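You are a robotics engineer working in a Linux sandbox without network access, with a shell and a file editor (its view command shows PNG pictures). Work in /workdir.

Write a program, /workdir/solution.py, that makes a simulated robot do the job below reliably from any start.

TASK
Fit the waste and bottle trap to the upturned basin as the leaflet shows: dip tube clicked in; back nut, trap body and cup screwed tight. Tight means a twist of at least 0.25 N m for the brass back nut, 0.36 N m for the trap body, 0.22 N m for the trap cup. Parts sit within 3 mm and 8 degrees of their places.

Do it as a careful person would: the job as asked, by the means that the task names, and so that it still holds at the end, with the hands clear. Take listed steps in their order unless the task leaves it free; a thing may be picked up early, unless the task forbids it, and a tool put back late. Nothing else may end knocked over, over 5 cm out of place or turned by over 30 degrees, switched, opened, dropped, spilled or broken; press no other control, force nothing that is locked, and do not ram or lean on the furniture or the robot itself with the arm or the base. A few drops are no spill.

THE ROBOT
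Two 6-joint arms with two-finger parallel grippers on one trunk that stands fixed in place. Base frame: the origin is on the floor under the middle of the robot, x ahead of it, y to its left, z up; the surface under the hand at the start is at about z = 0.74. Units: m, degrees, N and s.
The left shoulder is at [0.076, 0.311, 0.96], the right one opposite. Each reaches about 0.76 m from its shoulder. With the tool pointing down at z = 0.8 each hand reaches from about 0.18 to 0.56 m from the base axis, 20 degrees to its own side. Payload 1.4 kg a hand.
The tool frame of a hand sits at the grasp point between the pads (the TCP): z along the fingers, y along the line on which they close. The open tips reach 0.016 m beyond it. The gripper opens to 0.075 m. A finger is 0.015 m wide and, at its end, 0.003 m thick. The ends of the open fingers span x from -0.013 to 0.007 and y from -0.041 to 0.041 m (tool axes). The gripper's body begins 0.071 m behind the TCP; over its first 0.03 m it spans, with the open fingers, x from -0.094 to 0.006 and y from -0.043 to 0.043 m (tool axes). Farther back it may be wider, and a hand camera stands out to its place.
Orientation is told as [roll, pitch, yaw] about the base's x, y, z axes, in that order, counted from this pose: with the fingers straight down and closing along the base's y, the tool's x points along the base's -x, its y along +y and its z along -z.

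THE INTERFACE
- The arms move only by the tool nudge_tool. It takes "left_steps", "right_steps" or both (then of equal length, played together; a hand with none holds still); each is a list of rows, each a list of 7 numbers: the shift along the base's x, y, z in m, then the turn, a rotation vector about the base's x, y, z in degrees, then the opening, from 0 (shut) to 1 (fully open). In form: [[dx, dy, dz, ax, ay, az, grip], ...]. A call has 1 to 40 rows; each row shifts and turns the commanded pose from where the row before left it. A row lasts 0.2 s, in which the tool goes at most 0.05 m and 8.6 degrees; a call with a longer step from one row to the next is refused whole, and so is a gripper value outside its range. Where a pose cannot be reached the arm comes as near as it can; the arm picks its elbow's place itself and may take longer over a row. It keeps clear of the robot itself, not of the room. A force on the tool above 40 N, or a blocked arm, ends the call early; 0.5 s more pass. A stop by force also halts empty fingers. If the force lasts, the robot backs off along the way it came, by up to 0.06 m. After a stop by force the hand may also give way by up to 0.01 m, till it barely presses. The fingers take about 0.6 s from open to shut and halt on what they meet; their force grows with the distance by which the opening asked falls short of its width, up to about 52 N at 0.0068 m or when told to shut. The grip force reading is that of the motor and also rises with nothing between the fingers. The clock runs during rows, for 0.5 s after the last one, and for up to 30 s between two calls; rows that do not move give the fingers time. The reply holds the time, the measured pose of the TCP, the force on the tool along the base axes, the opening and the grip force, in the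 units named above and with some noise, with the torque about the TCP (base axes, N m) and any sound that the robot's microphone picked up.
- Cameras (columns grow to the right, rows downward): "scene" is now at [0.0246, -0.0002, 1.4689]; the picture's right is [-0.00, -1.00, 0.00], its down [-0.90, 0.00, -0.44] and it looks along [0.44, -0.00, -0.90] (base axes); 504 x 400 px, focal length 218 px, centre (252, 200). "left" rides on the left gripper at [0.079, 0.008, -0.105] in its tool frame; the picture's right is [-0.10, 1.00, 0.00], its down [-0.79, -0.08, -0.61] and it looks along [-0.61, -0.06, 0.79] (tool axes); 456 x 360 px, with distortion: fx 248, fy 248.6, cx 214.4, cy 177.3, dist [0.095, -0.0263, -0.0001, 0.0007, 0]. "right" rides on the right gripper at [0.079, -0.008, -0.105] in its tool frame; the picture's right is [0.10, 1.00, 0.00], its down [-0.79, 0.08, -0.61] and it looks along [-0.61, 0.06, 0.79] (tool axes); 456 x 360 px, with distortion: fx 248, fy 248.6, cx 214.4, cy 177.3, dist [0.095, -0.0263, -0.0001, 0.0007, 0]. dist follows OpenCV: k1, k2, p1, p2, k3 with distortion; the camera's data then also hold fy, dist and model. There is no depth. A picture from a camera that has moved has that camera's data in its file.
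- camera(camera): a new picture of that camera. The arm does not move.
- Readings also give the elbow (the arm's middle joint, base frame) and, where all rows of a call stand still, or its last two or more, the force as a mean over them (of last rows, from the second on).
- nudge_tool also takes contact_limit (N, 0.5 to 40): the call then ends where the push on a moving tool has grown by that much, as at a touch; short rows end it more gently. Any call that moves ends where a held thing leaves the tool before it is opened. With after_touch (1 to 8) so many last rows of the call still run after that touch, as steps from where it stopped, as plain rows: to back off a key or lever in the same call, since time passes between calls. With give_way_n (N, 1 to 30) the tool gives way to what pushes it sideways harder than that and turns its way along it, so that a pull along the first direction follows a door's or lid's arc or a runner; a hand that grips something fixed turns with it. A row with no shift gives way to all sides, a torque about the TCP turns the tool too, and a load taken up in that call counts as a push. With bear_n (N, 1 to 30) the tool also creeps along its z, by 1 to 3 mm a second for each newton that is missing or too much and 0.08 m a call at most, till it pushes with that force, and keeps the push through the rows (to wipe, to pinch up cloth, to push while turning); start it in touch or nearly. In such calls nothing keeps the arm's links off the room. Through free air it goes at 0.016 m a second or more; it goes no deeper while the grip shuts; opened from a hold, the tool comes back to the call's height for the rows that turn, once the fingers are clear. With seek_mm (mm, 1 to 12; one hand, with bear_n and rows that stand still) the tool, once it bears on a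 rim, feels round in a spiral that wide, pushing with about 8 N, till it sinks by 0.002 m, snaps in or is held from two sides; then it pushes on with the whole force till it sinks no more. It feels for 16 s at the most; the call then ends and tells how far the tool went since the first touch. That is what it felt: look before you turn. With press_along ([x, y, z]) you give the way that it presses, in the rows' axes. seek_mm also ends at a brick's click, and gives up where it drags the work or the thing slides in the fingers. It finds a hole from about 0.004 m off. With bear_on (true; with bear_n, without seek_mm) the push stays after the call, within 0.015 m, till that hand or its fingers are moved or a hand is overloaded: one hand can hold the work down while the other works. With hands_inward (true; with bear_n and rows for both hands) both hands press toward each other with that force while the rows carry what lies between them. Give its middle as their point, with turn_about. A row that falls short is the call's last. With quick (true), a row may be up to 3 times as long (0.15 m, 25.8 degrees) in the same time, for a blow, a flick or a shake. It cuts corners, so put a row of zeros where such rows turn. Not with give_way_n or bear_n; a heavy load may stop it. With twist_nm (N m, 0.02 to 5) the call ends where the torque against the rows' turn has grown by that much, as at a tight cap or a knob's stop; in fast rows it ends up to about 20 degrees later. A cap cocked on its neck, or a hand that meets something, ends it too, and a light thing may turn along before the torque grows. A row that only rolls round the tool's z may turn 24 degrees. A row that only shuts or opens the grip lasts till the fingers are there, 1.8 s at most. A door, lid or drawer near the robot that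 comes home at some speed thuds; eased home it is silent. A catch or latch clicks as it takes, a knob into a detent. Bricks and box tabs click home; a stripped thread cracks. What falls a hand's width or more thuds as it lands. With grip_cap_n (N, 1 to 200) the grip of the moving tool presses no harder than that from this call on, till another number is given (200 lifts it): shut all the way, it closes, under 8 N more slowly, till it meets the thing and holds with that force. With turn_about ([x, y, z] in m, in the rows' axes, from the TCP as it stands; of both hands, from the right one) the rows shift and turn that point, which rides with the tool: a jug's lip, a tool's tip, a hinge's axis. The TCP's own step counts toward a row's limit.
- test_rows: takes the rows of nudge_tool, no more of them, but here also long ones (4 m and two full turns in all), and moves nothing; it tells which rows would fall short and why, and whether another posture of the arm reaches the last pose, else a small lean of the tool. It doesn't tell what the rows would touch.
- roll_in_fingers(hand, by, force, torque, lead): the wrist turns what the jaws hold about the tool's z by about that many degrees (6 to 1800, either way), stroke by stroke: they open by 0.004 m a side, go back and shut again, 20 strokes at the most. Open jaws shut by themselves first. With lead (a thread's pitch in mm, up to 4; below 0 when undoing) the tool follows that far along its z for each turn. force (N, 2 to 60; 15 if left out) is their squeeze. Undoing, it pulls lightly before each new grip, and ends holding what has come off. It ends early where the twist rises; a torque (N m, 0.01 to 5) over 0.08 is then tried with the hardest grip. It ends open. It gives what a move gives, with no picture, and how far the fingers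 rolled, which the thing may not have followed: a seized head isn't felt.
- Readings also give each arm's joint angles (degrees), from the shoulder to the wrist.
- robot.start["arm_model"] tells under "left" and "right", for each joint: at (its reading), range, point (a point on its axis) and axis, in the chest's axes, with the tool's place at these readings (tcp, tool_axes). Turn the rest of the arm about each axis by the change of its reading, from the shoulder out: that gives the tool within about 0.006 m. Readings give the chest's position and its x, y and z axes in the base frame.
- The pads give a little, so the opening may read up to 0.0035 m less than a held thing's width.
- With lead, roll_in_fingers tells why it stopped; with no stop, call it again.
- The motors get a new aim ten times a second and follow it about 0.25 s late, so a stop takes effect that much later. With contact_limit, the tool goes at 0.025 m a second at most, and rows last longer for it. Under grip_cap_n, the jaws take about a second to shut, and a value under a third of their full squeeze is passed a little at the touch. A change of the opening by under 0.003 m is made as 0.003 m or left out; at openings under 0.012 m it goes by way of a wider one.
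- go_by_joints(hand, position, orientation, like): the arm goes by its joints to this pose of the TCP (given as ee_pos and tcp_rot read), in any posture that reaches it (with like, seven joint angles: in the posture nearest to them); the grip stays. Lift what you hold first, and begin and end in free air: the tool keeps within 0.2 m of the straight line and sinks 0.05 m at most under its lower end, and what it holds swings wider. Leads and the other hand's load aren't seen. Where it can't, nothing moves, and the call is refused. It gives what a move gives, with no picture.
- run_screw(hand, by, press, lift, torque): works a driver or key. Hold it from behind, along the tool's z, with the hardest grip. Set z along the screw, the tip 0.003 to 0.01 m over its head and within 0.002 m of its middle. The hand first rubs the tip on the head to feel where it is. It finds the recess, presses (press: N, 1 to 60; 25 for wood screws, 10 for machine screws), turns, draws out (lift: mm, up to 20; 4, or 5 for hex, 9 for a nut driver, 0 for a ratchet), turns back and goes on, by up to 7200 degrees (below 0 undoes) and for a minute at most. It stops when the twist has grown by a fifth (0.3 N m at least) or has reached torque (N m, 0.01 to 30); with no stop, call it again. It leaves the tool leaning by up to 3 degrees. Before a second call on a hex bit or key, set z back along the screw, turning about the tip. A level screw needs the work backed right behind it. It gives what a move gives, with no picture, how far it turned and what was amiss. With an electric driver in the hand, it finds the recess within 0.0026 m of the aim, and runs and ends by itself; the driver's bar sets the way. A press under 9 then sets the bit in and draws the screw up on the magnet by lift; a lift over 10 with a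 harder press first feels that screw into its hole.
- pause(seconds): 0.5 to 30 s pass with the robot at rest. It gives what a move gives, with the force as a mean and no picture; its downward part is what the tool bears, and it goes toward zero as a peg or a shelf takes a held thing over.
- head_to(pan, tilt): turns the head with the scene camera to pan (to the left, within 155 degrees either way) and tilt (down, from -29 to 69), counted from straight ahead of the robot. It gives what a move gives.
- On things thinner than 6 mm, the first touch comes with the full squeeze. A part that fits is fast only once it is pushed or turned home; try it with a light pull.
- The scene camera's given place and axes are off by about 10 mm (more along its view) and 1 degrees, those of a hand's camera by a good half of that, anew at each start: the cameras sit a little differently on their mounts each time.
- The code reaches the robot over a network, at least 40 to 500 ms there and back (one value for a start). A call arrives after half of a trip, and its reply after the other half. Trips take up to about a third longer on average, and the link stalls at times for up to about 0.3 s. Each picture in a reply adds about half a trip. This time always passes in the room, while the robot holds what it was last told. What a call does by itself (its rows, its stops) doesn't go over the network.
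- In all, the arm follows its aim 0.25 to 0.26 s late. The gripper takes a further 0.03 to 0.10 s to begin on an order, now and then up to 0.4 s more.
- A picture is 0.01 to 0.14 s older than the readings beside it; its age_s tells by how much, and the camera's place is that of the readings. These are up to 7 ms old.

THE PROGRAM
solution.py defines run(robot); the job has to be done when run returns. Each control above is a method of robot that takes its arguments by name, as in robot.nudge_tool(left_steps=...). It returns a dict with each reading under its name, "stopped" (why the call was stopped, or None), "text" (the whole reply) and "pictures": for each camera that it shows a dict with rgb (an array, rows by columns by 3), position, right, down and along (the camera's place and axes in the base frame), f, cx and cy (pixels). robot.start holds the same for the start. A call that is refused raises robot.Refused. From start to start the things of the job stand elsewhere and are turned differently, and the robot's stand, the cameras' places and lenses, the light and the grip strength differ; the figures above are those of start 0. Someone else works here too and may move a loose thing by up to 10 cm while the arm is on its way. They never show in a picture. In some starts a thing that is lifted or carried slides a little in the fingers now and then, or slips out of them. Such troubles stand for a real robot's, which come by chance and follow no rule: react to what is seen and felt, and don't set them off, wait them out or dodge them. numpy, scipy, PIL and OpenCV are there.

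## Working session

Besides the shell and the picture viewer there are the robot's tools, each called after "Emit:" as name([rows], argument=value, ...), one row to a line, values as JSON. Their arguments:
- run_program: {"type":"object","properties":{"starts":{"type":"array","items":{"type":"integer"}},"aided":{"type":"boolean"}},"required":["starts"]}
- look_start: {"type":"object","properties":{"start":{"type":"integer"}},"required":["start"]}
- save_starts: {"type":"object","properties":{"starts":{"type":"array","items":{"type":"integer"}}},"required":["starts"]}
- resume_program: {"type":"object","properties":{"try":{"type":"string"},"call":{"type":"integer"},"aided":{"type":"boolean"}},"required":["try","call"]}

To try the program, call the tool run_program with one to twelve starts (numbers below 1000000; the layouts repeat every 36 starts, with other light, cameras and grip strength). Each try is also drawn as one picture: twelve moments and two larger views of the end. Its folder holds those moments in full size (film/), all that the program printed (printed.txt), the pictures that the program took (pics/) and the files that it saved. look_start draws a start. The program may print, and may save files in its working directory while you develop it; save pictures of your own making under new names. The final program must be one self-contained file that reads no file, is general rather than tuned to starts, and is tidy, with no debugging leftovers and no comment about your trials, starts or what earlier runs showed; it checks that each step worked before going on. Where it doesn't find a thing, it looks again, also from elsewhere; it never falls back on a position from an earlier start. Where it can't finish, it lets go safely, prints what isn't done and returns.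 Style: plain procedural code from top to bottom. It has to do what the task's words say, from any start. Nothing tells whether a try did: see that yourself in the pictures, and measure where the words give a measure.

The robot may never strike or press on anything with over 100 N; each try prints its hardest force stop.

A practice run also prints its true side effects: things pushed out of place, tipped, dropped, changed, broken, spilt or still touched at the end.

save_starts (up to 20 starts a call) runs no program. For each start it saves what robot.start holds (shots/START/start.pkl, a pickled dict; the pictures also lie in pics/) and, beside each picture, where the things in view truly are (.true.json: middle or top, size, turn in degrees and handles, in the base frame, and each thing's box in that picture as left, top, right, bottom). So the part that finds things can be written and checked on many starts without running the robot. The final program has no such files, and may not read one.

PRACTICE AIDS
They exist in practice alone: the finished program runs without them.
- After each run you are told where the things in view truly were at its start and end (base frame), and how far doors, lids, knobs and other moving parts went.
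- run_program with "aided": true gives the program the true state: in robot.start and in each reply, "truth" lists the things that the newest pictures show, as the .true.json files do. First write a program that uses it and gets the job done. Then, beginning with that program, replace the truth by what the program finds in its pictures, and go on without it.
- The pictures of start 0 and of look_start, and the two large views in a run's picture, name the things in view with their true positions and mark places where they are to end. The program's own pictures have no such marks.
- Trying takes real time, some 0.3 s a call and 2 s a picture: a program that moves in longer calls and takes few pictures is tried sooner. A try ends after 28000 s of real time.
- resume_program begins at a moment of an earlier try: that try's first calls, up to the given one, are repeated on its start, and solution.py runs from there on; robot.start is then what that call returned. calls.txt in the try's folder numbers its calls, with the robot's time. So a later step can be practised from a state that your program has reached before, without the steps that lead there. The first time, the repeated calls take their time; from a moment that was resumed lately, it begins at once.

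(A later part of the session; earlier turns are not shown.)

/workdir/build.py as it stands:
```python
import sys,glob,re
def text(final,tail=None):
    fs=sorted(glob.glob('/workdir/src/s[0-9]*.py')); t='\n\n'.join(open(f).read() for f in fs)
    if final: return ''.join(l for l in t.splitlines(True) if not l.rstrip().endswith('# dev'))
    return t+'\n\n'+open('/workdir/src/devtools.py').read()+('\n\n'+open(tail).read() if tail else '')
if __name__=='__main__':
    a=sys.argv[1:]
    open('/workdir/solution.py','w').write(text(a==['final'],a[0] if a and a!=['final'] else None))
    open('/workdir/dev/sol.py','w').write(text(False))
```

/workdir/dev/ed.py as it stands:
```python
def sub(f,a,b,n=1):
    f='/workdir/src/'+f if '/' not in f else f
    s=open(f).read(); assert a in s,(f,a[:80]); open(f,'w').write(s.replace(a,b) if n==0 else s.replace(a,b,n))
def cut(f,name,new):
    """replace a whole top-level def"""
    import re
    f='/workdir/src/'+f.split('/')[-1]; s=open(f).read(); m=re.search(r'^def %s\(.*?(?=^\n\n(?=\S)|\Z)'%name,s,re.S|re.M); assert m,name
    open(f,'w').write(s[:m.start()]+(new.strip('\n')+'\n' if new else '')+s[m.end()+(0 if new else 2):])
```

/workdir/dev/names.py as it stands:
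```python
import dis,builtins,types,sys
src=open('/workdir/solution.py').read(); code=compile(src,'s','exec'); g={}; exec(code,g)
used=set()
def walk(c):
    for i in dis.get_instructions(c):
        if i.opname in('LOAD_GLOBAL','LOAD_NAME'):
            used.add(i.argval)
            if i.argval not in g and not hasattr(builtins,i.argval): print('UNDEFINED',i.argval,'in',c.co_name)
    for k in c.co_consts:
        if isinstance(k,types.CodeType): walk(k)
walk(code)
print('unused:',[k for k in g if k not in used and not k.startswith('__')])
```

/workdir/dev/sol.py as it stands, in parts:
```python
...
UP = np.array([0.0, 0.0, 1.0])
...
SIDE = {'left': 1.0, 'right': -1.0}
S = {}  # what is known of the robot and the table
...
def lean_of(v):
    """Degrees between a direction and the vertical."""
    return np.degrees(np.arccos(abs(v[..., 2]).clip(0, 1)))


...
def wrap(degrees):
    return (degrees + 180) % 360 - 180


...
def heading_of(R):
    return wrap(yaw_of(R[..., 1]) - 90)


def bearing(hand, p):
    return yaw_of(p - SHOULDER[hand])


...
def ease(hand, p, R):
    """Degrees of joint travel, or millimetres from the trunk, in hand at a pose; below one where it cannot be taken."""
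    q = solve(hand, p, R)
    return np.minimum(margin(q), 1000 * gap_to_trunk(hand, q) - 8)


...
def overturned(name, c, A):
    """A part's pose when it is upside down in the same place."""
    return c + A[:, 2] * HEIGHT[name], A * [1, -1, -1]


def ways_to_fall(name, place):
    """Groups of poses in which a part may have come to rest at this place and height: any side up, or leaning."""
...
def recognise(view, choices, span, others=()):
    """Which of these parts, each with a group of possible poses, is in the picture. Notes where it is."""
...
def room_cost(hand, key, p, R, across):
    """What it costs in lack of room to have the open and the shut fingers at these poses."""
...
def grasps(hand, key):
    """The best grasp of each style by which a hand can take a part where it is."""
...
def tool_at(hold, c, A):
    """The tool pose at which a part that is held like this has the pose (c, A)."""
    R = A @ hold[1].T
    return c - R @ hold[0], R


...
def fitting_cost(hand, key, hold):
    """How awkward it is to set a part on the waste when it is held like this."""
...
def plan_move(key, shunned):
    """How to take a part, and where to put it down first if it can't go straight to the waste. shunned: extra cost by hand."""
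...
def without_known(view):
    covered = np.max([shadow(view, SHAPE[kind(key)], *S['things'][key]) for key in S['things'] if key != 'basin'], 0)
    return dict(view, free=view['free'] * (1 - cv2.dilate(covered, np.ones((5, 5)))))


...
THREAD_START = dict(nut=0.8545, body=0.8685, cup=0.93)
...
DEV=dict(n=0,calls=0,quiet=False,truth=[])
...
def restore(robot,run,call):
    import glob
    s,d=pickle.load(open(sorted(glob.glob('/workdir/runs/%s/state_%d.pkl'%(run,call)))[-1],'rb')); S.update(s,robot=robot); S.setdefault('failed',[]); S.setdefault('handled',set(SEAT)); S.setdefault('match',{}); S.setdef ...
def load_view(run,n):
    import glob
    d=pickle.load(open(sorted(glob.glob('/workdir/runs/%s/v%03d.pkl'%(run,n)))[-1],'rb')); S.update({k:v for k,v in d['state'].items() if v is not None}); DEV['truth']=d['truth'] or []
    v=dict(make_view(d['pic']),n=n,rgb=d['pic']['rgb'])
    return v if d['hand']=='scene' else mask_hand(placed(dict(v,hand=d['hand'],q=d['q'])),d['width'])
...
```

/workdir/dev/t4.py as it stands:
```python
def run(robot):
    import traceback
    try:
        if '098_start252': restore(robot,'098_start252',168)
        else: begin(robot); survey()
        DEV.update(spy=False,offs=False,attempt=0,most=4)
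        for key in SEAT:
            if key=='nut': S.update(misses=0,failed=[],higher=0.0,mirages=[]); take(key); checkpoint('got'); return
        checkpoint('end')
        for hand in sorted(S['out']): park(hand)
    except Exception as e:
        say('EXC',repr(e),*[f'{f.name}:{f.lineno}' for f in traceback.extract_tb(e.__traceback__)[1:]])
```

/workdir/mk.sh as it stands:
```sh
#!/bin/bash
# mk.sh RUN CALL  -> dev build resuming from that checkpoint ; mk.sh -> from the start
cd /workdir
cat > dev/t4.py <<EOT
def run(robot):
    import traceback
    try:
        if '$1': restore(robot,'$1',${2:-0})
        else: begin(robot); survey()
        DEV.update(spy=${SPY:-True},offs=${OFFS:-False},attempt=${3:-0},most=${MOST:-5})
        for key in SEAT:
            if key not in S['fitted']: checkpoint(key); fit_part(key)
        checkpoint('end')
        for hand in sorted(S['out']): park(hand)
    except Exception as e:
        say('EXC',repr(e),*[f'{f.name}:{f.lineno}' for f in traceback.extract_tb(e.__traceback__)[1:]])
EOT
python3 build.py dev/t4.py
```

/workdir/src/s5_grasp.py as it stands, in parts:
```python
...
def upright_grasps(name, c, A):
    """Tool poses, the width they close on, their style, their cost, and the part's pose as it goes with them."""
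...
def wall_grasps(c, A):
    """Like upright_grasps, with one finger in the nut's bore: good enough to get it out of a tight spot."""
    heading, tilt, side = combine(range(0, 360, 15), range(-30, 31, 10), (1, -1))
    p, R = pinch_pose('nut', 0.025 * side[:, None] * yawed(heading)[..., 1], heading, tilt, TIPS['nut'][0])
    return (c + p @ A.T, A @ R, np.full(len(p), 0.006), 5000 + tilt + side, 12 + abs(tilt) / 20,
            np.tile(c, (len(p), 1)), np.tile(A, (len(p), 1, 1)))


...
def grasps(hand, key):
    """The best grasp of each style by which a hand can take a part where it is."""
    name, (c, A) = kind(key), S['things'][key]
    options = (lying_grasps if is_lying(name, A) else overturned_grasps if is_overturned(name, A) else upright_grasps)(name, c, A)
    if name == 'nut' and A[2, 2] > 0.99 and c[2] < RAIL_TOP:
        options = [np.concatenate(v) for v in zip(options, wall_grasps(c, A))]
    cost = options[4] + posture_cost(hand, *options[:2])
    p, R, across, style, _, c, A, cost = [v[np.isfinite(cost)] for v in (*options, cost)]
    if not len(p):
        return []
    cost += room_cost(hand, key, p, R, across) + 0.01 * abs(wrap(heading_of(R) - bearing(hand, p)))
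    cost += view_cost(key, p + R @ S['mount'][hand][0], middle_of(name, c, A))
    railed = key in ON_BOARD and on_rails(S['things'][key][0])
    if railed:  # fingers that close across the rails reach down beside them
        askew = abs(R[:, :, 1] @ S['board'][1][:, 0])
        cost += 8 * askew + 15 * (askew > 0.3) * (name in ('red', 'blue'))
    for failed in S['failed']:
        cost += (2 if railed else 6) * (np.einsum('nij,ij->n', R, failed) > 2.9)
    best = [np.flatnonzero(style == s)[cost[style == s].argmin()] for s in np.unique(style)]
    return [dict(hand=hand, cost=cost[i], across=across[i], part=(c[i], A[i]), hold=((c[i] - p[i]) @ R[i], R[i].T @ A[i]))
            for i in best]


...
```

Emit:
resume_program(try="098_start252", call=168, aided=true)

```text
start 252: the program ran to its end; ended at 511 s after 33 calls; force stops 0; side effects: trap nut is still touched; picture: runs/099_start252/film.png
truly, at the start (base frame, m): upturned steel basin middle [0.422, 0.043, 0.806], turned -89.0 degrees; thick rubber washer middle [0.347, 0.449, 0.757], turned -87.0 degrees; grey overflow collar middle [0.349, -0.194, 0.75], turned 37.0 degrees; thick rubber washer middle [0.356, 0.269, 0.757], turned -87.0 degrees; white plastic washer middle [0.351, 0.359, 0.755], turned -87.0 degrees; small red washer middle [0.446, 0.313, 0.755], turned -87.0 degrees; blue sealing ring middle [0.441, 0.413, 0.756], turned -87.0 degrees; brass back nut middle [0.208, -0.005, 0.745], turned -32.0 degrees; trap body middle [0.466, -0.178, 0.766], turned -84.0 degrees; grey dip tube middle [0.359, -0.393, 0.756], turned -20.0 degrees; trap cup middle [0.473, -0.427, 0.764], turned -47.0 degrees; blue taped plastic pipe middle [0.368, -0.565, 0.792],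 turned -90.0 degrees; long copper pipe middle [0.432, -0.565, 0.804], turned -90.0 degrees; red taped copper pipe middle [0.368, -0.615, 0.792], turned -90.0 degrees; long plastic pipe middle [0.432, -0.615, 0.804], turned -90.0 degrees; grey blanking plug middle [0.368, -0.665, 0.769], turned -90.0 degrees
truly, at the end (base frame, m): upturned steel basin middle [0.422, 0.043, 0.806], turned -89.0 degrees; thick rubber washer middle [0.422, 0.042, 0.839], turned 136.0 degrees; grey overflow collar middle [0.429, 0.052, 0.826], turned 51.0 degrees; thick rubber washer middle [0.422, 0.042, 0.813], turned -45.0 degrees; white plastic washer middle [0.422, 0.042, 0.843], turned 135.0 degrees; small red washer middle [0.445, 0.313, 0.755], turned -87.0 degrees; blue sealing ring middle [0.441, 0.413, 0.756], turned -87.0 degrees; brass back nut middle [0.444, -0.317, 0.793], turned 31.0 degrees; trap body middle [0.466, -0.178, 0.766], turned -84.0 degrees; grey dip tube middle [0.359, -0.393, 0.756], turned -20.0 degrees; trap cup middle [0.473, -0.427, 0.764], turned -47.0 degrees; long copper pipe middle [0.432, -0.565, 0.804], turned -90.0 degrees; blue taped plastic pipe middle [0.368, -0.565, 0.792], turned -90.0 degrees; pipe stand middle [0.4, -0.64, 0.753], turned -90.0 degrees; pipe set leaflet middle [0.689, -0.62, 0.873], turned -90.0 degrees; washer board middle [0.397, 0.361, 0.747], turned -87.0 degrees
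```

```bash
cd /workdir; cut -c1-130 runs/099_start252/log.txt; MOST=4 SPY=False ./mk.sh 098_start251 773 2; sed -i "s/            if key not in S\['fitted'\]: checkpoint(key); fit_part(key)/            if key=='blue': checkpoint(key); fit_part(key); return/" dev/t4.py; python3 build.py dev/t4.py
```

```text
 plan nut right cost 7/4 tilt -17 hd -114 -> [440.0 -320.0] up
  seen 1 nut 0.60 0.83 raw z 742.2 lean 1.7 [204.2 -6.3 740.7] {off -4 -1 1 y-32/27}
 plan nut right cost 19/17 tilt -10 hd -127 -> [440.0 -320.0] up
  seen 2 nut 0.71 0.86 raw z 742.5 lean 0.7 [204.2 -6.9 741.2] {off -4 -2 2 y-32/28}
  seen 3 nut 0.71 0.87 raw z 741.7 lean 1.5 [204.3 -6.6 741.0] {off -4 -2 2 y-32/28}
  held 4 0.77 [1.0 -0.4 0.1] tip 0.5 w 1.7 
   way score -0.011
  held 5 0.69 [0.1 -0.1 -0.1] tip 0.2 w 1.7 
 plan nut right cost 0/0 tilt 20 hd 3
  seen 6 nut 0.68 0.98 raw z 738.6 lean 0.8 [439.9 -320.0 739.4] {off -6 -2 -0 y31/90}
  seen 7 nut 0.70 0.98 raw z 737.3 lean 0.9 [440.3 -317.7 738.4] {off -6 0 -1 y31/90}
  held 8 0.68 [-0.8 -0.1 0.5] tip 0.7 w 52.0 
== got call 201 t510 17:09 cpu 5
```

Emit:
resume_program(try="098_start251", call=773, aided=true)

```text
start 251: the program ran to its end; ended at 2317 s after 163 calls; force stops 0; side effects: none; picture: runs/100_start251/film.png
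truly, at the start (base frame, m): upturned steel basin middle [0.364, -0.079, 0.806], turned -177.0 degrees; thick rubber washer middle [0.33, 0.306, 0.757], turned -86.0 degrees; grey overflow collar middle [0.258, -0.29, 0.75], turned 87.0 degrees; thick rubber washer middle [0.343, 0.127, 0.757], turned -86.0 degrees; white plastic washer middle [0.336, 0.216, 0.755], turned -86.0 degrees; small red washer middle [0.432, 0.173, 0.755], turned -86.0 degrees; blue sealing ring middle [0.424, 0.273, 0.756], turned -86.0 degrees; brass back nut middle [0.276, -0.501, 0.745], turned -49.0 degrees; trap body middle [0.306, -0.385, 0.766], turned 179.0 degrees; grey dip tube middle [0.429, -0.564, 0.756], turned -142.0 degrees; trap cup middle [0.456, -0.352, 0.764], turned -154.0 degrees; washer board middle [0.382, 0.22, 0.747], turned -86.0 degrees
truly, at the end (base frame, m): upturned steel basin middle [0.355, -0.081, 0.806], turned -178.0 degrees; grey overflow collar middle [0.364, -0.074, 0.826], turned 37.0 degrees; blue sealing ring middle [0.443, 0.272, 0.776], turned -87.0 degrees; brass back nut middle [0.355, -0.081, 0.85], turned 67.0 degrees; trap body middle [0.355, -0.095, 0.895], turned -93.0 degrees; grey dip tube middle [0.355, -0.081, 0.916], turned -76.0 degrees; trap cup middle [0.456, -0.352, 0.764], turned -154.0 degrees; washer board middle [0.384, 0.22, 0.747], turned -86.0 degrees; trap leaflet middle [0.683, 0.125, 0.873], turned -88.0 degrees; blue taped plastic pipe middle [0.368, -0.665, 0.792], turned -90.0 degrees; red taped copper pipe middle [0.368, -0.715, 0.792], turned -90.0 degrees; long copper pipe middle [0.432, -0.665, 0.804], turned -90.0 degrees; long plastic pipe middle [0.432, -0.715, 0.804], turned -90.0 degrees; grey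 blanking plug middle [0.368, -0.765, 0.769], turned -90.0 degrees
truly, parts that move: brown mailer right inner wall turns from 90 (shut) to 0 (open) degrees: 0 at the start, 0 to 0 on the way, 0 at the end; brown mailer right wall top turns from 90 (shut) to 0 (open) degrees: 0 at the start, 0 to 0 on the way, 0 at the end; brown mailer right outer wall turns from 90 (shut) to 0 (open) degrees: -0 at the start, -0 to -0 on the way, -0 at the end; stapler arm turns from 0 (shut) to 9 (open) degrees: -0 at the start, -0 to -0 on the way, -0 at the end; brown mailer right front ear turns from 90 (shut) to 0 (open) degrees: -0 at the start, -0 to -0 on the way, -0 at the end
```

```bash
cd /workdir; sed -i 's/np.full(len(p), 0.006), 5000/np.full(len(p), 0.0044), 5000/' src/s5_grasp.py; grep -v nothing runs/100_start251/log.txt | cut -c1-130 | head -30
```

```text
== blue call 773 t1939 17:27 cpu 1
 find again blue [438.7 263.3 803.4] [439.7 262.6 753.6] [439.7 262.6 753.6]
board [384.9 219.6 740.0] 94 0.05
  seen 2 blue 0.86 1.00 raw z 777.0 lean 89.9 [451.0 263.8 777.0] {off 10 -8 1 y-87/145}
 TROUBLE the blue is out of reach
== retry blue call 780 t1954 17:27 cpu 3
 find again blue [451.0 263.8 777.0] [438.7 263.3 803.4] [439.7 262.6 753.6] [439.7 262.6 753.6]
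board [385.1 219.6 740.0] 94 0.05
  seen 4 blue 0.78 1.00 raw z 775.8 lean 89.9 [451.9 263.8 775.8] {off 11 -8 -0 y-87/10}
 TROUBLE the blue is out of reach
== retry blue call 788 t1971 17:27 cpu 5
 find again blue [451.9 263.8 775.8] [451.0 263.8 777.0] [438.7 263.3 803.4] [439.7 262.6 753.6]
board [385.1 219.6 740.0] 94 0.05
 TROUBLE the blue was not found
== retry blue call 928 t2297 17:29 cpu 47
 find again blue [451.9 263.8 775.8] [451.0 263.8 777.0] [438.7 263.3 803.4] [439.7 262.6 753.6]
board [384.9 219.4 740.0] 94 0.05
  seen 51 blue 0.87 1.00 raw z 776.8 lean 89.5 [451.7 263.6 776.8] {off 11 -8 1 y-87/3}
 TROUBLE the blue is out of reach
== retry blue call 936 t2316 17:29 cpu 49
EXC InterruptedError('too many troubles') fit_part:2499 dev_stop:2606
```

```bash
cd /workdir; SPY=False MOST=14 ./mk.sh >/dev/null; cd dev; cat > k7.py <<'E'
from sol import *
import sol
restore(None,'098_start251',773); DEV['quiet']='print'; S.update(failed=[],mirages=[])
v=load_view('100_start251',2); S['things'].pop('blue',None)
recognise(without_known(v),[('blue',g) for g in ways_to_fall('blue',np.array([0.438,0.263,0.754]))],0.1)
print(S['things']['blue'])
for h in SIDE:
    for g in sorted(grasps(h,'blue'),key=lambda g:g['cost'])[:5]:
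        p,R=tool_at(g['hold'],*g['part']); print(h,'%.1f tilt %.0f hd %.0f'%(g['cost'],lean_of(R[:,2])*np.sign(-R[2,0]),wrap(heading_of(R)-bearing(h,p))),'ease %.0f %.0f'%(ease(h,p,R),ease(h,p+UP*.045,R)),'room %.0f'%room_cost(h,'blue',p[None],R[None],np.array([g['across']]))[0],'fit %.0f'%fitting_cost(h,'blue',g['hold']))
print(plan_move('blue',dict(left=0,right=0))[1])
E
python3 k7.py | tail -14
```

```text
    group 0.21 1.00 [441.4 262.8 770.6] lean 3 True False
    group 0.85 1.00 [453.6 263.8 775.5] lean 47 False False
    group 0.86 1.00 [451.0 263.8 776.9] lean 90 True False
  seen 2 blue 0.86 1.00 raw z 776.9 lean 89.9 [451.0 263.8 776.9] {off 10 -8 1 y-87/-150}
(array([0.451 , 0.2638, 0.7769]), array([[-0.0019, -0.0341,  0.9994],
       [-0.0011,  0.9994,  0.0341],
       [-1.    , -0.001 , -0.0019]]))
None
```

```bash
cd /workdir; python3 - <<'E'
import sys; sys.path.insert(0,'dev')
from ed import *
sub('s5_grasp.py',"""        options = [np.concatenate(v) for v in zip(options, wall_grasps(c, A))]
""","""        options = [np.concatenate(v) for v in zip(options, wall_grasps(c, A))]
    elif name not in (*THREAD_START, 'tube') and lean_of(A[:, 2]) > 60:  # a ring on its edge can be taken from either face
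        options = [np.concatenate(v) for v in zip(options, upright_grasps(name, *overturned(name, c, A)))]
""")
E
SPY=False MOST=14 ./mk.sh >/dev/null; cd dev; python3 k7.py | tail -12
```

```text
left 3.1 tilt 60 hd 7 ease 25 25 room 3 fit inf
left 4.1 tilt 51 hd 7 ease 30 32 room 0 fit inf
left 4.1 tilt 55 hd 7 ease 28 29 room 0 fit inf
right 13.4 tilt 56 hd -54 ease 27 26 room 12 fit inf
right 13.4 tilt 60 hd -54 ease 30 30 room 13 fit inf
right 15.3 tilt 56 hd -54 ease 28 28 room 10 fit inf
right 15.9 tilt 62 hd -54 ease 15 15 room 8 fit inf
right 17.5 tilt 60 hd -54 ease 31 31 room 13 fit inf
 plan blue left cost 6/0 tilt 55 hd 7 -> [520.0 400.0] up
[array([0.52 , 0.4  , 0.746]), array([[-0.2588, -0.9659,  0.    ],
       [ 0.9659, -0.2588,  0.    ],
       [ 0.    ,  0.    ,  1.    ]])]
```

```bash
cd /workdir; MOST=6 SPY=False ./mk.sh 098_start251 773 2; sed -i "s/            if key not in S\['fitted'\]: checkpoint(key); fit_part(key)/            if key=='blue': S.update(misses=0,failed=[],higher=0.0,mirages=[]); take(key); checkpoint('got'); return/" dev/t4.py; python3 build.py dev/t4.py
```

```text
(no output)
```

Emit:
resume_program(try="098_start251", call=773, aided=true)

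```text
start 251: the program ran to its end; ended at 2018 s after 30 calls; force stops 0; side effects: none; picture: runs/101_start251/film.png
truly, at the start (base frame, m): upturned steel basin middle [0.364, -0.079, 0.806], turned -177.0 degrees; thick rubber washer middle [0.33, 0.306, 0.757], turned -86.0 degrees; grey overflow collar middle [0.258, -0.29, 0.75], turned 87.0 degrees; thick rubber washer middle [0.343, 0.127, 0.757], turned -86.0 degrees; white plastic washer middle [0.336, 0.216, 0.755], turned -86.0 degrees; small red washer middle [0.432, 0.173, 0.755], turned -86.0 degrees; blue sealing ring middle [0.424, 0.273, 0.756], turned -86.0 degrees; brass back nut middle [0.276, -0.501, 0.745], turned -49.0 degrees; trap body middle [0.306, -0.385, 0.766], turned 179.0 degrees; grey dip tube middle [0.429, -0.564, 0.756], turned -142.0 degrees; trap cup middle [0.456, -0.352, 0.764], turned -154.0 degrees; washer board middle [0.382, 0.22, 0.747], turned -86.0 degrees
truly, at the end (base frame, m): upturned steel basin middle [0.355, -0.081, 0.806], turned -178.0 degrees; grey overflow collar middle [0.364, -0.074, 0.826], turned 37.0 degrees; blue sealing ring middle [0.443, 0.429, 0.742], turned 7.0 degrees; brass back nut middle [0.355, -0.081, 0.85], turned 67.0 degrees; trap body middle [0.355, -0.095, 0.895], turned -93.0 degrees; grey dip tube middle [0.355, -0.081, 0.916], turned -76.0 degrees; trap cup middle [0.456, -0.352, 0.764], turned -154.0 degrees; washer board middle [0.384, 0.22, 0.747], turned -86.0 degrees; sticky notes middle [0.73, 0.67, 0.745], turned -100.0 degrees; blue taped plastic pipe middle [0.368, -0.665, 0.792], turned -90.0 degrees; trap leaflet middle [0.683, 0.125, 0.873], turned -88.0 degrees; red taped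 copper pipe middle [0.368, -0.715, 0.792], turned -90.0 degrees; long copper pipe middle [0.432, -0.665, 0.804], turned -90.0 degrees; brown mailer right inner wall middle [0.345, 0.837, 0.741], turned to 0.0 degrees (shut 90.0, open 0.0); long plastic pipe middle [0.432, -0.715, 0.804], turned -90.0 degrees; grey blanking plug middle [0.368, -0.765, 0.769], turned -90.0 degrees
truly, parts that move: brown mailer right inner wall turns from 90 (shut) to 0 (open) degrees: 0 at the start, 0 to 0 on the way, 0 at the end
```

```bash
cd /workdir; grep -v nothing runs/101_start251/log.txt | cut -c1-130 | head -30
```

```text
 find again blue [438.7 263.3 803.4] [439.7 262.6 753.6] [439.7 262.6 753.6]
board [384.7 219.4 740.0] 94 0.05
  seen 2 blue 0.92 1.00 raw z 777.0 lean 89.8 [450.7 263.6 777.0] {off 10 -8 1 y-87/155}
 plan blue left cost 6/0 tilt 55 hd 7 -> [520.0 400.0] up
  seen 3 blue 0.81 1.00 raw z 776.6 lean 89.6 [457.2 261.9 776.6] {off 12 -10 1 y-87/-177}
  seen 4 blue 0.82 1.00 raw z 776.9 lean 89.9 [457.1 263.1 776.9] {off 12 -9 1 y-87/-40}
  held 5 0.68 [0.3 0.4 2.4] tip 11.9 w 34.9 
  aside 32
  held 6 0.88 [-0.1 -0.3 0.4] tip 1.5 w 34.9 
    reanchor [-0.3  2.  -0.9 -4.  -0.8  1.7]
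    OFF [-4.3 -2.6 10.4] [-0.1  0.5  0.3 -1.4 -0.1  0.8]
EXC RuntimeError('the blue was held too loosely') take:1897 pick:1842
```

```bash
cd /workdir; grep -l crack runs/09*/log.txt; python3 build.py final && python3 dev/names.py; SPY=False MOST=14 ./mk.sh; rm -rf src_bak20; cp -r src src_bak20
```

```text
unused: ['run']
```

Emit:
run_program(starts=[288,292,293,296,297,305,306,307,308,313,314,317], aided=true)

```text
start 288: the program ran to its end; ended at 2363 s after 923 calls; force stops 0; side effects: none; picture: runs/102_start288/film.png
truly, at the start (base frame, m): upturned steel basin middle [0.422, 0.043, 0.806], turned -89.0 degrees; thick rubber washer middle [0.347, 0.449, 0.757], turned -87.0 degrees; grey overflow collar middle [0.349, -0.194, 0.75], turned 37.0 degrees; thick rubber washer middle [0.356, 0.269, 0.757], turned -87.0 degrees; white plastic washer middle [0.351, 0.359, 0.755], turned -87.0 degrees; small red washer middle [0.446, 0.313, 0.755], turned -87.0 degrees; blue sealing ring middle [0.441, 0.413, 0.756], turned -87.0 degrees; brass back nut middle [0.208, -0.005, 0.745], turned -32.0 degrees; trap body middle [0.466, -0.178, 0.766], turned -84.0 degrees; grey dip tube middle [0.359, -0.393, 0.756], turned -20.0 degrees; trap cup middle [0.473, -0.427, 0.764], turned -47.0 degrees; washer board middle [0.397, 0.361, 0.747], turned -87.0 degrees
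truly, at the end (base frame, m): upturned steel basin middle [0.42, 0.045, 0.806], turned -92.0 degrees; grey overflow collar middle [0.429, 0.053, 0.826], turned 47.0 degrees; blue sealing ring middle [0.421, 0.044, 0.92], turned 140.0 degrees; brass back nut middle [0.42, 0.045, 0.85], turned 74.0 degrees; trap body middle [0.432, 0.053, 0.895], turned 37.0 degrees; trap cup middle [0.42, 0.045, 0.945], turned 24.0 degrees; blue taped plastic pipe middle [0.368, -0.565, 0.792], turned -90.0 degrees; red taped copper pipe middle [0.368, -0.615, 0.792], turned -90.0 degrees; long copper pipe middle [0.432, -0.565, 0.804], turned -90.0 degrees; grey blanking plug middle [0.368, -0.665, 0.769], turned -90.0 degrees; long plastic pipe middle [0.432, -0.615, 0.804], turned -90.0 degrees; washer board middle [0.394, 0.36, 0.747], turned -88.0 degrees; pipe stand middle [0.4, -0.64, 0.753], turned -90.0 degrees; red taped plastic pipe middle [0.432, -0.665, 0.786], turned -90.0 degrees

start 292: the program ran to its end; ended at 4892 s after 1757 calls; force stops 0; side effects: none; picture: runs/102_start292/film.png
truly, at the start (base frame, m): upturned steel basin middle [0.62, -0.152, 0.806], turned -14.0 degrees; thick rubber washer middle [0.351, 0.461, 0.757], turned -115.0 degrees; grey overflow collar middle [0.351, -0.443, 0.75], turned 47.0 degrees; thick rubber washer middle [0.273, 0.298, 0.757], turned -115.0 degrees; white plastic washer middle [0.312, 0.38, 0.755], turned -115.0 degrees; small red washer middle [0.373, 0.295, 0.755], turned -115.0 degrees; blue sealing ring middle [0.416, 0.385, 0.756], turned -115.0 degrees; brass back nut middle [0.257, -0.334, 0.745], turned 80.0 degrees; trap body middle [0.506, -0.396, 0.766], turned 105.0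 degrees; grey dip tube middle [0.372, -0.111, 0.756], turned 60.0 degrees; trap cup middle [0.234, -0.114, 0.764], turned 76.0 degrees; washer board middle [0.353, 0.36, 0.747], turned -115.0 degrees; trap leaflet middle [0.646, 0.316, 0.873], turned -89.0 degrees; blue taped plastic pipe middle [0.368, -0.565, 0.792], turned -90.0 degrees
truly, at the end (base frame, m): upturned steel basin middle [0.611, -0.152, 0.806], turned -14.0 degrees; grey overflow collar middle [0.621, -0.146, 0.826], turned 31.0 degrees; blue sealing ring middle [0.611, -0.152, 0.92], turned 86.0 degrees; brass back nut middle [0.611, -0.152, 0.85], turned -165.0 degrees; trap body middle [0.607, -0.166, 0.895], turned -106.0 degrees; trap cup middle [0.611, -0.152, 0.945], turned -47.0 degrees; blue taped plastic pipe middle [0.368, -0.565, 0.792], turned -90.0 degrees; red taped copper pipe middle [0.368, -0.615, 0.792], turned -90.0 degrees; long copper pipe middle [0.432, -0.565, 0.804], turned -90.0 degrees; washer board middle [0.354, 0.36, 0.747], turned -115.0 degrees; grey blanking plug middle [0.368, -0.665, 0.769], turned -90.0 degrees; long plastic pipe middle [0.432, -0.615, 0.804], turned -90.0 degrees; pipe stand middle [0.4, -0.64, 0.753], turned -90.0 degrees; red taped plastic pipe middle [0.432, -0.665, 0.786], turned -90.0 degrees

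start 293: the program ran to its end; ended at 1390 s after 595 calls; force stops 0; side effects: none; picture: runs/102_start293/film.png
truly, at the start (base frame, m): upturned steel basin middle [0.53, 0.04, 0.806], turned -90.0 degrees; thick rubber washer middle [0.436, 0.466, 0.757], turned -82.0 degrees; grey overflow collar middle [0.341, 0.056, 0.75], turned -117.0 degrees; thick rubber washer middle [0.462, 0.288, 0.757], turned -82.0 degrees; white plastic washer middle [0.449, 0.377, 0.755], turned -82.0 degrees; small red washer middle [0.547, 0.34, 0.755], turned -82.0 degrees; blue sealing ring middle [0.533, 0.439, 0.756], turned -82.0 degrees; brass back nut middle [0.576, -0.366, 0.745], turned 90.0 degrees; trap body middle [0.46, -0.196, 0.766], turned -91.0 degrees; grey dip tube middle [0.372, -0.435, 0.756], turned -100.0 degrees; trap cup middle [0.465, -0.287, 0.764], turned 129.0 degrees; blue taped plastic pipe middle [0.468, -0.565, 0.792], turned -90.0 degrees; red taped copper pipe middle [0.468, -0.615, 0.792], turned -90.0 degrees; long copper pipe middle [0.532, -0.565, 0.804], turned -90.0 degrees; grey blanking plug middle [0.468, -0.665, 0.769], turned -90.0 degrees; pipe stand middle [0.5, -0.64, 0.753], turned -90.0 degrees
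truly, at the end (base frame, m): upturned steel basin middle [0.526, 0.044, 0.806], turned -87.0 degrees; grey overflow collar middle [0.341, 0.056, 0.75], turned -117.0 degrees; thick rubber washer middle [0.365, 0.18, 0.769], turned -114.0 degrees; white plastic washer middle [0.461, 0.381, 0.755], turned -87.0 degrees; small red washer middle [0.557, 0.346, 0.755], turned -83.0 degrees; brass back nut middle [0.576, -0.366, 0.745], turned 90.0 degrees; trap body middle [0.46, -0.196, 0.766], turned -91.0 degrees; grey dip tube middle [0.372, -0.435, 0.756], turned -100.0 degrees; trap cup middle [0.465, -0.287, 0.764], turned 129.0 degrees; trap leaflet middle [0.775, 0.309, 0.873], turned -89.0 degrees; washer board middle [0.505, 0.389, 0.747], turned -82.0 degrees; blue taped plastic pipe middle [0.468, -0.565, 0.792], turned -90.0 degrees; red taped copper pipe middle [0.468, -0.615, 0.792], turned -90.0 degrees; grey blanking plug middle [0.468, -0.665, 0.769], turned -90.0 degrees

start 296: the program ran to its end; ended at 2832 s after 982 calls; force stops 0; side effects: none; picture: runs/102_start296/film.png
truly, at the start (base frame, m): upturned steel basin middle [0.416, -0.033, 0.806], turned 93.0 degrees; thick rubber washer middle [0.362, 0.402, 0.757], turned -122.0 degrees; grey overflow collar middle [0.611, -0.182, 0.75], turned -84.0 degrees; thick rubber washer middle [0.266, 0.249, 0.757], turned -122.0 degrees; white plastic washer middle [0.314, 0.326, 0.755], turned -122.0 degrees; small red washer middle [0.366, 0.234, 0.755], turned -122.0 degrees; blue sealing ring middle [0.419, 0.319, 0.756], turned -122.0 degrees; brass back nut middle [0.222, -0.205, 0.745], turned 19.0 degrees; trap body middle [0.247, -0.35, 0.766],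 turned -142.0 degrees; grey dip tube middle [0.307, -0.509, 0.756], turned 141.0 degrees; trap cup middle [0.503, -0.404, 0.764], turned 37.0 degrees; washer board middle [0.353, 0.301, 0.747], turned -122.0 degrees
truly, at the end (base frame, m): upturned steel basin middle [0.412, -0.037, 0.806], turned 89.0 degrees; thick rubber washer middle [0.413, -0.037, 0.839], turned 116.0 degrees; grey overflow collar middle [0.409, -0.048, 0.826], turned -105.0 degrees; thick rubber washer middle [0.413, -0.037, 0.813], turned 98.0 degrees; white plastic washer middle [0.413, -0.037, 0.843], turned 114.0 degrees; blue sealing ring middle [0.413, -0.037, 0.92], turned 44.0 degrees; brass back nut middle [0.412, -0.037, 0.85], turned 4.0 degrees; trap body middle [0.426, -0.042, 0.895], turned -21.0 degrees; trap cup middle [0.412, -0.037, 0.945], turned 90.0 degrees; blue taped plastic pipe middle [0.368, -0.615, 0.792], turned -90.0 degrees; red taped copper pipe middle [0.368, -0.665, 0.792], turned -90.0 degrees; long copper pipe middle [0.432, -0.615, 0.804], turned -90.0 degrees; long plastic pipe middle [0.432, -0.665, 0.804], turned -90.0 degrees; grey blanking plug middle [0.368, -0.715, 0.769], turned -90.0 degrees; washer board middle [0.351, 0.303, 0.747], turned -122.0 degrees; pipe stand middle [0.4, -0.69, 0.753], turned -90.0 degrees

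start 297: the program ran to its end; ended at 3415 s after 1286 calls; force stops 0; side effects: none; picture: runs/102_start297/film.png
truly, at the start (base frame, m): upturned steel basin middle [0.43, 0.09, 0.806], turned -90.0 degrees; thick rubber washer middle [0.361, 0.51, 0.757], turned -112.0 degrees; grey overflow collar middle [0.231, -0.063, 0.75], turned -73.0 degrees; thick rubber washer middle [0.294, 0.343, 0.757], turned -112.0 degrees; white plastic washer middle [0.328, 0.427, 0.755], turned -112.0 degrees; small red washer middle [0.394, 0.346, 0.755], turned -112.0 degrees; blue sealing ring middle [0.432, 0.439, 0.756], turned -112.0 degrees; brass back nut middle [0.305, -0.263, 0.745], turned -67.0 degrees; trap body middle [0.441, -0.166, 0.766], turned -44.0 degrees; grey dip tube middle [0.583, -0.237, 0.756], turned 93.0 degrees; trap cup middle [0.639, -0.027, 0.764], turned 130.0 degrees; washer board middle [0.37, 0.41, 0.747], turned -112.0 degrees
truly, at the end (base frame, m): upturned steel basin middle [0.421, 0.086, 0.806], turned -91.0 degrees; grey overflow collar middle [0.411, 0.083, 0.826], turned -165.0 degrees; blue sealing ring middle [0.422, 0.086, 0.92], turned 144.0 degrees; brass back nut middle [0.421, 0.086, 0.85], turned -104.0 degrees; trap body middle [0.432, 0.096, 0.895], turned 45.0 degrees; trap cup middle [0.421, 0.086, 0.945], turned 127.0 degrees; blue taped plastic pipe middle [0.368, -0.515, 0.792], turned -90.0 degrees; red taped copper pipe middle [0.368, -0.565, 0.792], turned -90.0 degrees; grey blanking plug middle [0.368, -0.615, 0.769], turned -90.0 degrees; long copper pipe middle [0.432, -0.515, 0.804], turned -90.0 degrees; washer board middle [0.37, 0.41, 0.747], turned -112.0 degrees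; long plastic pipe middle [0.432, -0.565, 0.804], turned -90.0 degrees; pipe stand middle [0.4, -0.59, 0.753], turned -90.0 degrees; red taped plastic pipe middle [0.432, -0.615, 0.786], turned -90.0 degrees

start 305: the program ran to its end; ended at 2567 s after 1071 calls; force stops 0; side effects: none; picture: runs/102_start305/film.png
truly, at the start (base frame, m): upturned steel basin middle [0.511, 0.136, 0.806], turned -87.0 degrees; thick rubber washer middle [0.362, 0.543, 0.757], turned -80.0 degrees; grey overflow collar middle [0.501, -0.122, 0.75], turned 131.0 degrees; thick rubber washer middle [0.392, 0.366, 0.757], turned -80.0 degrees; white plastic washer middle [0.377, 0.455, 0.755], turned -80.0 degrees; blue sealing ring middle [0.459, 0.519, 0.756], turned -80.0 degrees; brass back nut middle [0.464, -0.284, 0.745], turned 154.0 degrees; trap body middle [0.734, -0.045, 0.766], turned -4.0 degrees; grey dip tube middle [0.344, -0.131, 0.756], turned -99.0 degrees; trap cup middle [0.68, -0.161, 0.764], turned 128.0 degrees; blue taped plastic pipe middle [0.468, -0.465, 0.792], turned -90.0 degrees; red taped copper pipe middle [0.468, -0.515, 0.792], turned -90.0 degrees; long copper pipe middle [0.532, -0.465, 0.804], turned -90.0 degrees; grey blanking plug middle [0.468, -0.565, 0.769], turned -90.0 degrees; long plastic pipe middle [0.532, -0.515, 0.804], turned -90.0 degrees; pipe stand middle [0.5, -0.54, 0.753], turned -90.0 degrees
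truly, at the end (base frame, m): upturned steel basin middle [0.506, 0.141, 0.806], turned -90.0 degrees; grey overflow collar middle [0.497, 0.148, 0.826], turned 142.0 degrees; blue sealing ring middle [0.506, 0.14, 0.92], turned 157.0 degrees; brass back nut middle [0.506, 0.141, 0.85], turned -114.0 degrees; trap body middle [0.519, 0.134, 0.895], turned -26.0 degrees; trap cup middle [0.506, 0.141, 0.945], turned -168.0 degrees; washer board middle [0.423, 0.462, 0.747], turned -80.0 degrees; red taped copper pipe middle [0.468, -0.515, 0.792], turned -90.0 degrees; blue taped plastic pipe middle [0.468, -0.465, 0.792], turned -90.0 degrees; grey blanking plug middle [0.468, -0.565, 0.769], turned -90.0 degrees

start 306: the program ran to its end; ended at 2039 s after 880 calls; force stops 0; side effects: none; picture: runs/102_start306/film.png
truly, at the start (base frame, m): upturned steel basin middle [0.474, 0.059, 0.806], turned -91.0 degrees; thick rubber washer middle [0.379, 0.472, 0.757], turned -94.0 degrees; grey overflow collar middle [0.383, -0.242, 0.75], turned -178.0 degrees; thick rubber washer middle [0.366, 0.292, 0.757], turned -94.0 degrees; white plastic washer middle [0.373, 0.382, 0.755], turned -94.0 degrees; small red washer middle [0.461, 0.326, 0.755], turned -94.0 degrees; blue sealing ring middle [0.468, 0.425, 0.756], turned -94.0 degrees; brass back nut middle [0.405, -0.427, 0.745], turned -65.0 degrees; trap body middle [0.516, -0.131, 0.766], turned 85.0 degrees; grey dip tube middle [0.651, -0.192, 0.756], turned 172.0 degrees; trap cup middle [0.571, -0.383, 0.764], turned -141.0 degrees; red taped copper pipe middle [0.418, -0.615, 0.792], turned -90.0 degrees; long copper pipe middle [0.482, -0.565, 0.804], turned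 -90.0 degrees; grey blanking plug middle [0.418, -0.665, 0.769], turned -90.0 degrees; pipe stand middle [0.45, -0.64, 0.753], turned -90.0 degrees; washer board middle [0.419, 0.379, 0.747], turned -94.0 degrees
truly, at the end (base frame, m): upturned steel basin middle [0.473, 0.058, 0.806], turned -92.0 degrees; grey overflow collar middle [0.462, 0.055, 0.826], turned -160.0 degrees; blue sealing ring middle [0.473, 0.058, 0.92], turned 141.0 degrees; brass back nut middle [0.473, 0.058, 0.85], turned 13.0 degrees; trap body middle [0.46, 0.065, 0.895], turned 154.0 degrees; trap cup middle [0.473, 0.058, 0.945], turned -80.0 degrees; blue taped plastic pipe middle [0.418, -0.565, 0.792], turned -90.0 degrees; red taped copper pipe middle [0.418, -0.615, 0.792], turned -90.0 degrees; long copper pipe middle [0.482, -0.565, 0.804], turned -90.0 degrees; grey blanking plug middle [0.418, -0.665, 0.769], turned -90.0 degrees; washer board middle [0.418, 0.379, 0.747], turned -94.0 degrees; long plastic pipe middle [0.482, -0.615, 0.804], turned -90.0 degrees; pipe stand middle [0.45, -0.64, 0.753], turned -90.0 degrees

start 307: the program ran to its end; ended at 2595 s after 1127 calls; force stops 7, the hardest at 54 N; side effects: trap dip on the floor; picture: runs/102_start307/film.png
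truly, at the start (base frame, m): upturned steel basin middle [0.53, 0.09, 0.806], turned -90.0 degrees; thick rubber washer middle [0.359, 0.46, 0.757], turned -90.0 degrees; grey overflow collar middle [0.453, -0.191, 0.75], turned -19.0 degrees; thick rubber washer middle [0.358, 0.28, 0.757], turned -90.0 degrees; white plastic washer middle [0.358, 0.37, 0.755], turned -90.0 degrees; small red washer middle [0.45, 0.319, 0.755], turned -90.0 degrees; blue sealing ring middle [0.45, 0.419, 0.756], turned -90.0 degrees; brass back nut middle [0.436, -0.337, 0.745], turned -141.0 degrees; trap body middle [0.583, -0.141, 0.766], turned -72.0 degrees; grey dip tube middle [0.484, -0.091, 0.756], turned -154.0 degrees; trap cup middle [0.631, -0.341, 0.764], turned -16.0 degrees; washer board middle [0.404, 0.369, 0.747], turned -90.0 degrees; blue taped plastic pipe middle [0.468, -0.515, 0.792], turned -90.0 degrees; red taped copper pipe middle [0.468, -0.565, 0.792], turned -90.0 degrees; long copper pipe middle [0.532, -0.515, 0.804], turned -90.0 degrees; grey blanking plug middle [0.468, -0.615, 0.769], turned -90.0 degrees
truly, at the end (base frame, m): upturned steel basin middle [0.418, -0.015, 0.806], turned -89.0 degrees; grey overflow collar middle [0.43, -0.016, 0.826], turned -6.0 degrees; brass back nut middle [0.418, -0.015, 0.85], turned -53.0 degrees; trap body middle [0.404, -0.019, 0.895], turned -165.0 degrees; grey dip tube middle [0.472, -0.4, 0.016], turned -74.0 degrees; trap cup middle [0.631, -0.341, 0.764], turned -16.0 degrees; trap leaflet middle [0.799, 0.244, 0.873], turned -89.0 degrees; blue taped plastic pipe middle [0.468, -0.515, 0.792], turned -90.0 degrees; red taped copper pipe middle [0.468, -0.565, 0.792], turned -90.0 degrees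; grey blanking plug middle [0.468, -0.615, 0.769], turned -90.0 degrees; washer board middle [0.406, 0.371, 0.747], turned -89.0 degrees; long copper pipe middle [0.532, -0.515, 0.804], turned -90.0 degrees

start 308: the program ran to its end; ended at 2269 s after 926 calls; force stops 0; side effects: none; picture: runs/102_start308/film.png
truly, at the start (base frame, m): upturned steel basin middle [0.423, 0.047, 0.806], turned -91.0 degrees; thick rubber washer middle [0.364, 0.439, 0.757], turned -87.0 degrees; grey overflow collar middle [0.303, -0.182, 0.75], turned 2.0 degrees; thick rubber washer middle [0.372, 0.259, 0.757], turned -87.0 degrees; white plastic washer middle [0.368, 0.349, 0.755], turned -87.0 degrees; small red washer middle [0.462, 0.304, 0.755], turned -87.0 degrees; blue sealing ring middle [0.458, 0.404, 0.756], turned -87.0 degrees; brass back nut middle [0.265, -0.439, 0.745], turned -177.0 degrees; trap body middle [0.429, -0.186, 0.766], turned 23.0 degrees; grey dip tube middle [0.558, -0.236, 0.756], turned -147.0 degrees; trap cup middle [0.4, -0.319, 0.764], turned -91.0 degrees; washer board middle [0.414, 0.351, 0.747], turned -87.0 degrees
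truly, at the end (base frame, m): upturned steel basin middle [0.414, 0.041, 0.806], turned -93.0 degrees; grey overflow collar middle [0.418, 0.052, 0.826], turned 70.0 degrees; blue sealing ring middle [0.415, 0.042, 0.92], turned -46.0 degrees; brass back nut middle [0.414, 0.041, 0.85], turned -44.0 degrees; trap body middle [0.428, 0.039, 0.895], turned -10.0 degrees; trap cup middle [0.414, 0.041, 0.945], turned -49.0 degrees; blue taped plastic pipe middle [0.368, -0.565, 0.792], turned -90.0 degrees; red taped copper pipe middle [0.368, -0.615, 0.792], turned -90.0 degrees; long copper pipe middle [0.432, -0.565, 0.804], turned -90.0 degrees; grey blanking plug middle [0.368, -0.665, 0.769], turned -90.0 degrees; long plastic pipe middle [0.432, -0.615, 0.804], turned -90.0 degrees; pipe stand middle [0.4, -0.64, 0.753], turned -90.0 degrees; red taped plastic pipe middle [0.432, -0.665, 0.786], turned -90.0 degrees; washer board middle [0.413, 0.352, 0.747], turned -87.0 degrees

start 313: the program ran to its end; ended at 2302 s after 953 calls; force stops 0; side effects: none; picture: runs/102_start313/film.png
truly, at the start (base frame, m): upturned steel basin middle [0.42, 0.088, 0.806], turned -94.0 degrees; thick rubber washer middle [0.31, 0.488, 0.757], turned -90.0 degrees; grey overflow collar middle [0.463, -0.135, 0.75], turned 156.0 degrees; thick rubber washer middle [0.31, 0.308, 0.757], turned -90.0 degrees; white plastic washer middle [0.31, 0.398, 0.755], turned -90.0 degrees; small red washer middle [0.402, 0.348, 0.755], turned -90.0 degrees; blue sealing ring middle [0.402, 0.448, 0.756], turned -90.0 degrees; brass back nut middle [0.442, -0.303, 0.745], turned -18.0 degrees; trap body middle [0.268, -0.35, 0.766], turned 164.0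 degrees; grey dip tube middle [0.306, -0.151, 0.756], turned -63.0 degrees; trap cup middle [0.659, -0.172, 0.764], turned 170.0 degrees; washer board middle [0.356, 0.398, 0.747], turned -90.0 degrees
truly, at the end (base frame, m): upturned steel basin middle [0.419, 0.094, 0.806], turned -98.0 degrees; grey overflow collar middle [0.408, 0.098, 0.826], turned 161.0 degrees; blue sealing ring middle [0.419, 0.094, 0.92], turned 147.0 degrees; brass back nut middle [0.419, 0.094, 0.85], turned 79.0 degrees; trap body middle [0.433, 0.098, 0.895], turned 15.0 degrees; trap cup middle [0.419, 0.094, 0.945], turned -107.0 degrees; blue taped plastic pipe middle [0.368, -0.515, 0.792], turned -90.0 degrees; red taped copper pipe middle [0.368, -0.565, 0.792], turned -90.0 degrees; grey blanking plug middle [0.368, -0.615, 0.769], turned -90.0 degrees; long copper pipe middle [0.432, -0.515, 0.804], turned -90.0 degrees; washer board middle [0.356, 0.398, 0.747], turned -90.0 degrees; long plastic pipe middle [0.432, -0.565, 0.804], turned -90.0 degrees; pipe stand middle [0.4, -0.59, 0.753], turned -90.0 degrees; red taped plastic pipe middle [0.432, -0.615, 0.786], turned -90.0 degrees

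start 314: the program ran to its end; ended at 2745 s after 1045 calls; force stops 0; side effects: none; picture: runs/102_start314/film.png
truly, at the start (base frame, m): upturned steel basin middle [0.469, 0.024, 0.806], turned 105.0 degrees; thick rubber washer middle [0.451, 0.474, 0.757], turned -84.0 degrees; grey overflow collar middle [0.377, -0.223, 0.75], turned 101.0 degrees; thick rubber washer middle [0.47, 0.295, 0.757], turned -84.0 degrees; white plastic washer middle [0.46, 0.384, 0.755], turned -84.0 degrees; small red washer middle [0.557, 0.344, 0.755], turned -84.0 degrees; blue sealing ring middle [0.547, 0.443, 0.756], turned -84.0 degrees; brass back nut middle [0.381, -0.423, 0.745], turned -58.0 degrees; trap body middle [0.488, -0.272, 0.766], turned -118.0 degrees; grey dip tube middle [0.717, -0.234, 0.756], turned 53.0 degrees; trap cup middle [0.603, -0.373, 0.764], turned -90.0 degrees; blue taped plastic pipe middle [0.468, -0.565, 0.792], turned -90.0 degrees; red taped copper pipe middle [0.468, -0.615, 0.792], turned -90.0 degrees; long copper pipe middle [0.532, -0.565, 0.804], turned -90.0 degrees; grey blanking plug middle [0.468, -0.665, 0.769], turned -90.0 degrees; pipe stand middle [0.5, -0.64, 0.753], turned -90.0 degrees
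truly, at the end (base frame, m): upturned steel basin middle [0.469, 0.023, 0.806], turned 105.0 degrees; thick rubber washer middle [0.468, 0.024, 0.839], turned 129.0 degrees; grey overflow collar middle [0.46, 0.029, 0.826], turned 146.0 degrees; thick rubber washer middle [0.469, 0.024, 0.813], turned -49.0 degrees; white plastic washer middle [0.469, 0.024, 0.843], turned 125.0 degrees; blue sealing ring middle [0.546, 0.443, 0.756], turned -84.0 degrees; brass back nut middle [0.469, 0.023, 0.85], turned 14.0 degrees; trap body middle [0.467, -0.214, 0.776], turned 166.0 degrees; grey dip tube middle [0.717, -0.234, 0.756], turned 53.0 degrees; washer board middle [0.505, 0.389, 0.747], turned -84.0 degrees; trap leaflet middle [0.823, 0.247, 0.873], turned -87.0 degrees
truly, parts that move: brown mailer right inner wall turns from 90 (shut) to 0 (open) degrees: 0 at the start, 0 to 0 on the way, 0 at the end

start 317: the program ran to its end; ended at 2504 s after 892 calls; force stops 0; side effects: none; picture: runs/102_start317/film.png
truly, at the start (base frame, m): upturned steel basin middle [0.421, 0.038, 0.806], turned -87.0 degrees; thick rubber washer middle [0.338, 0.435, 0.757], turned -101.0 degrees; grey overflow collar middle [0.259, -0.227, 0.75], turned -128.0 degrees; thick rubber washer middle [0.303, 0.258, 0.757], turned -101.0 degrees; white plastic washer middle [0.321, 0.346, 0.755], turned -101.0 degrees; small red washer middle [0.401, 0.279, 0.755], turned -101.0 degrees; blue sealing ring middle [0.421, 0.378, 0.756], turned -101.0 degrees; brass back nut middle [0.375, -0.228, 0.745], turned 127.0 degrees; trap body middle [0.527, -0.171, 0.766], turned -167.0 degrees; grey dip tube middle [0.479, -0.288, 0.756], turned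 -80.0 degrees; trap cup middle [0.304, -0.431, 0.764], turned 28.0 degrees; blue taped plastic pipe middle [0.368, -0.565, 0.792], turned -90.0 degrees; long copper pipe middle [0.432, -0.565, 0.804], turned -90.0 degrees; red taped copper pipe middle [0.368, -0.615, 0.792], turned -90.0 degrees; long plastic pipe middle [0.432, -0.615, 0.804], turned -90.0 degrees; grey blanking plug middle [0.368, -0.665, 0.769], turned -90.0 degrees
truly, at the end (base frame, m): upturned steel basin middle [0.418, 0.036, 0.806], turned -88.0 degrees; grey overflow collar middle [0.414, 0.026, 0.826], turned -106.0 degrees; blue sealing ring middle [0.418, 0.037, 0.92], turned 138.0 degrees; brass back nut middle [0.418, 0.036, 0.85], turned -162.0 degrees; trap body middle [0.432, 0.039, 0.895], turned 10.0 degrees; trap cup middle [0.418, 0.036, 0.945], turned 82.0 degrees; blue taped plastic pipe middle [0.368, -0.565, 0.792], turned -90.0 degrees; red taped copper pipe middle [0.368, -0.615, 0.792], turned -90.0 degrees; long copper pipe middle [0.432, -0.565, 0.804], turned -90.0 degrees; long plastic pipe middle [0.432, -0.615, 0.804], turned -90.0 degrees; grey blanking plug middle [0.368, -0.665, 0.769], turned -90.0 degrees; washer board middle [0.367, 0.337, 0.747], turned -101.0 degrees; pipe stand middle [0.4, -0.64, 0.753], turned -90.0 degrees; red taped plastic pipe middle [0.432, -0.665, 0.786], turned -90.0 degrees
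```

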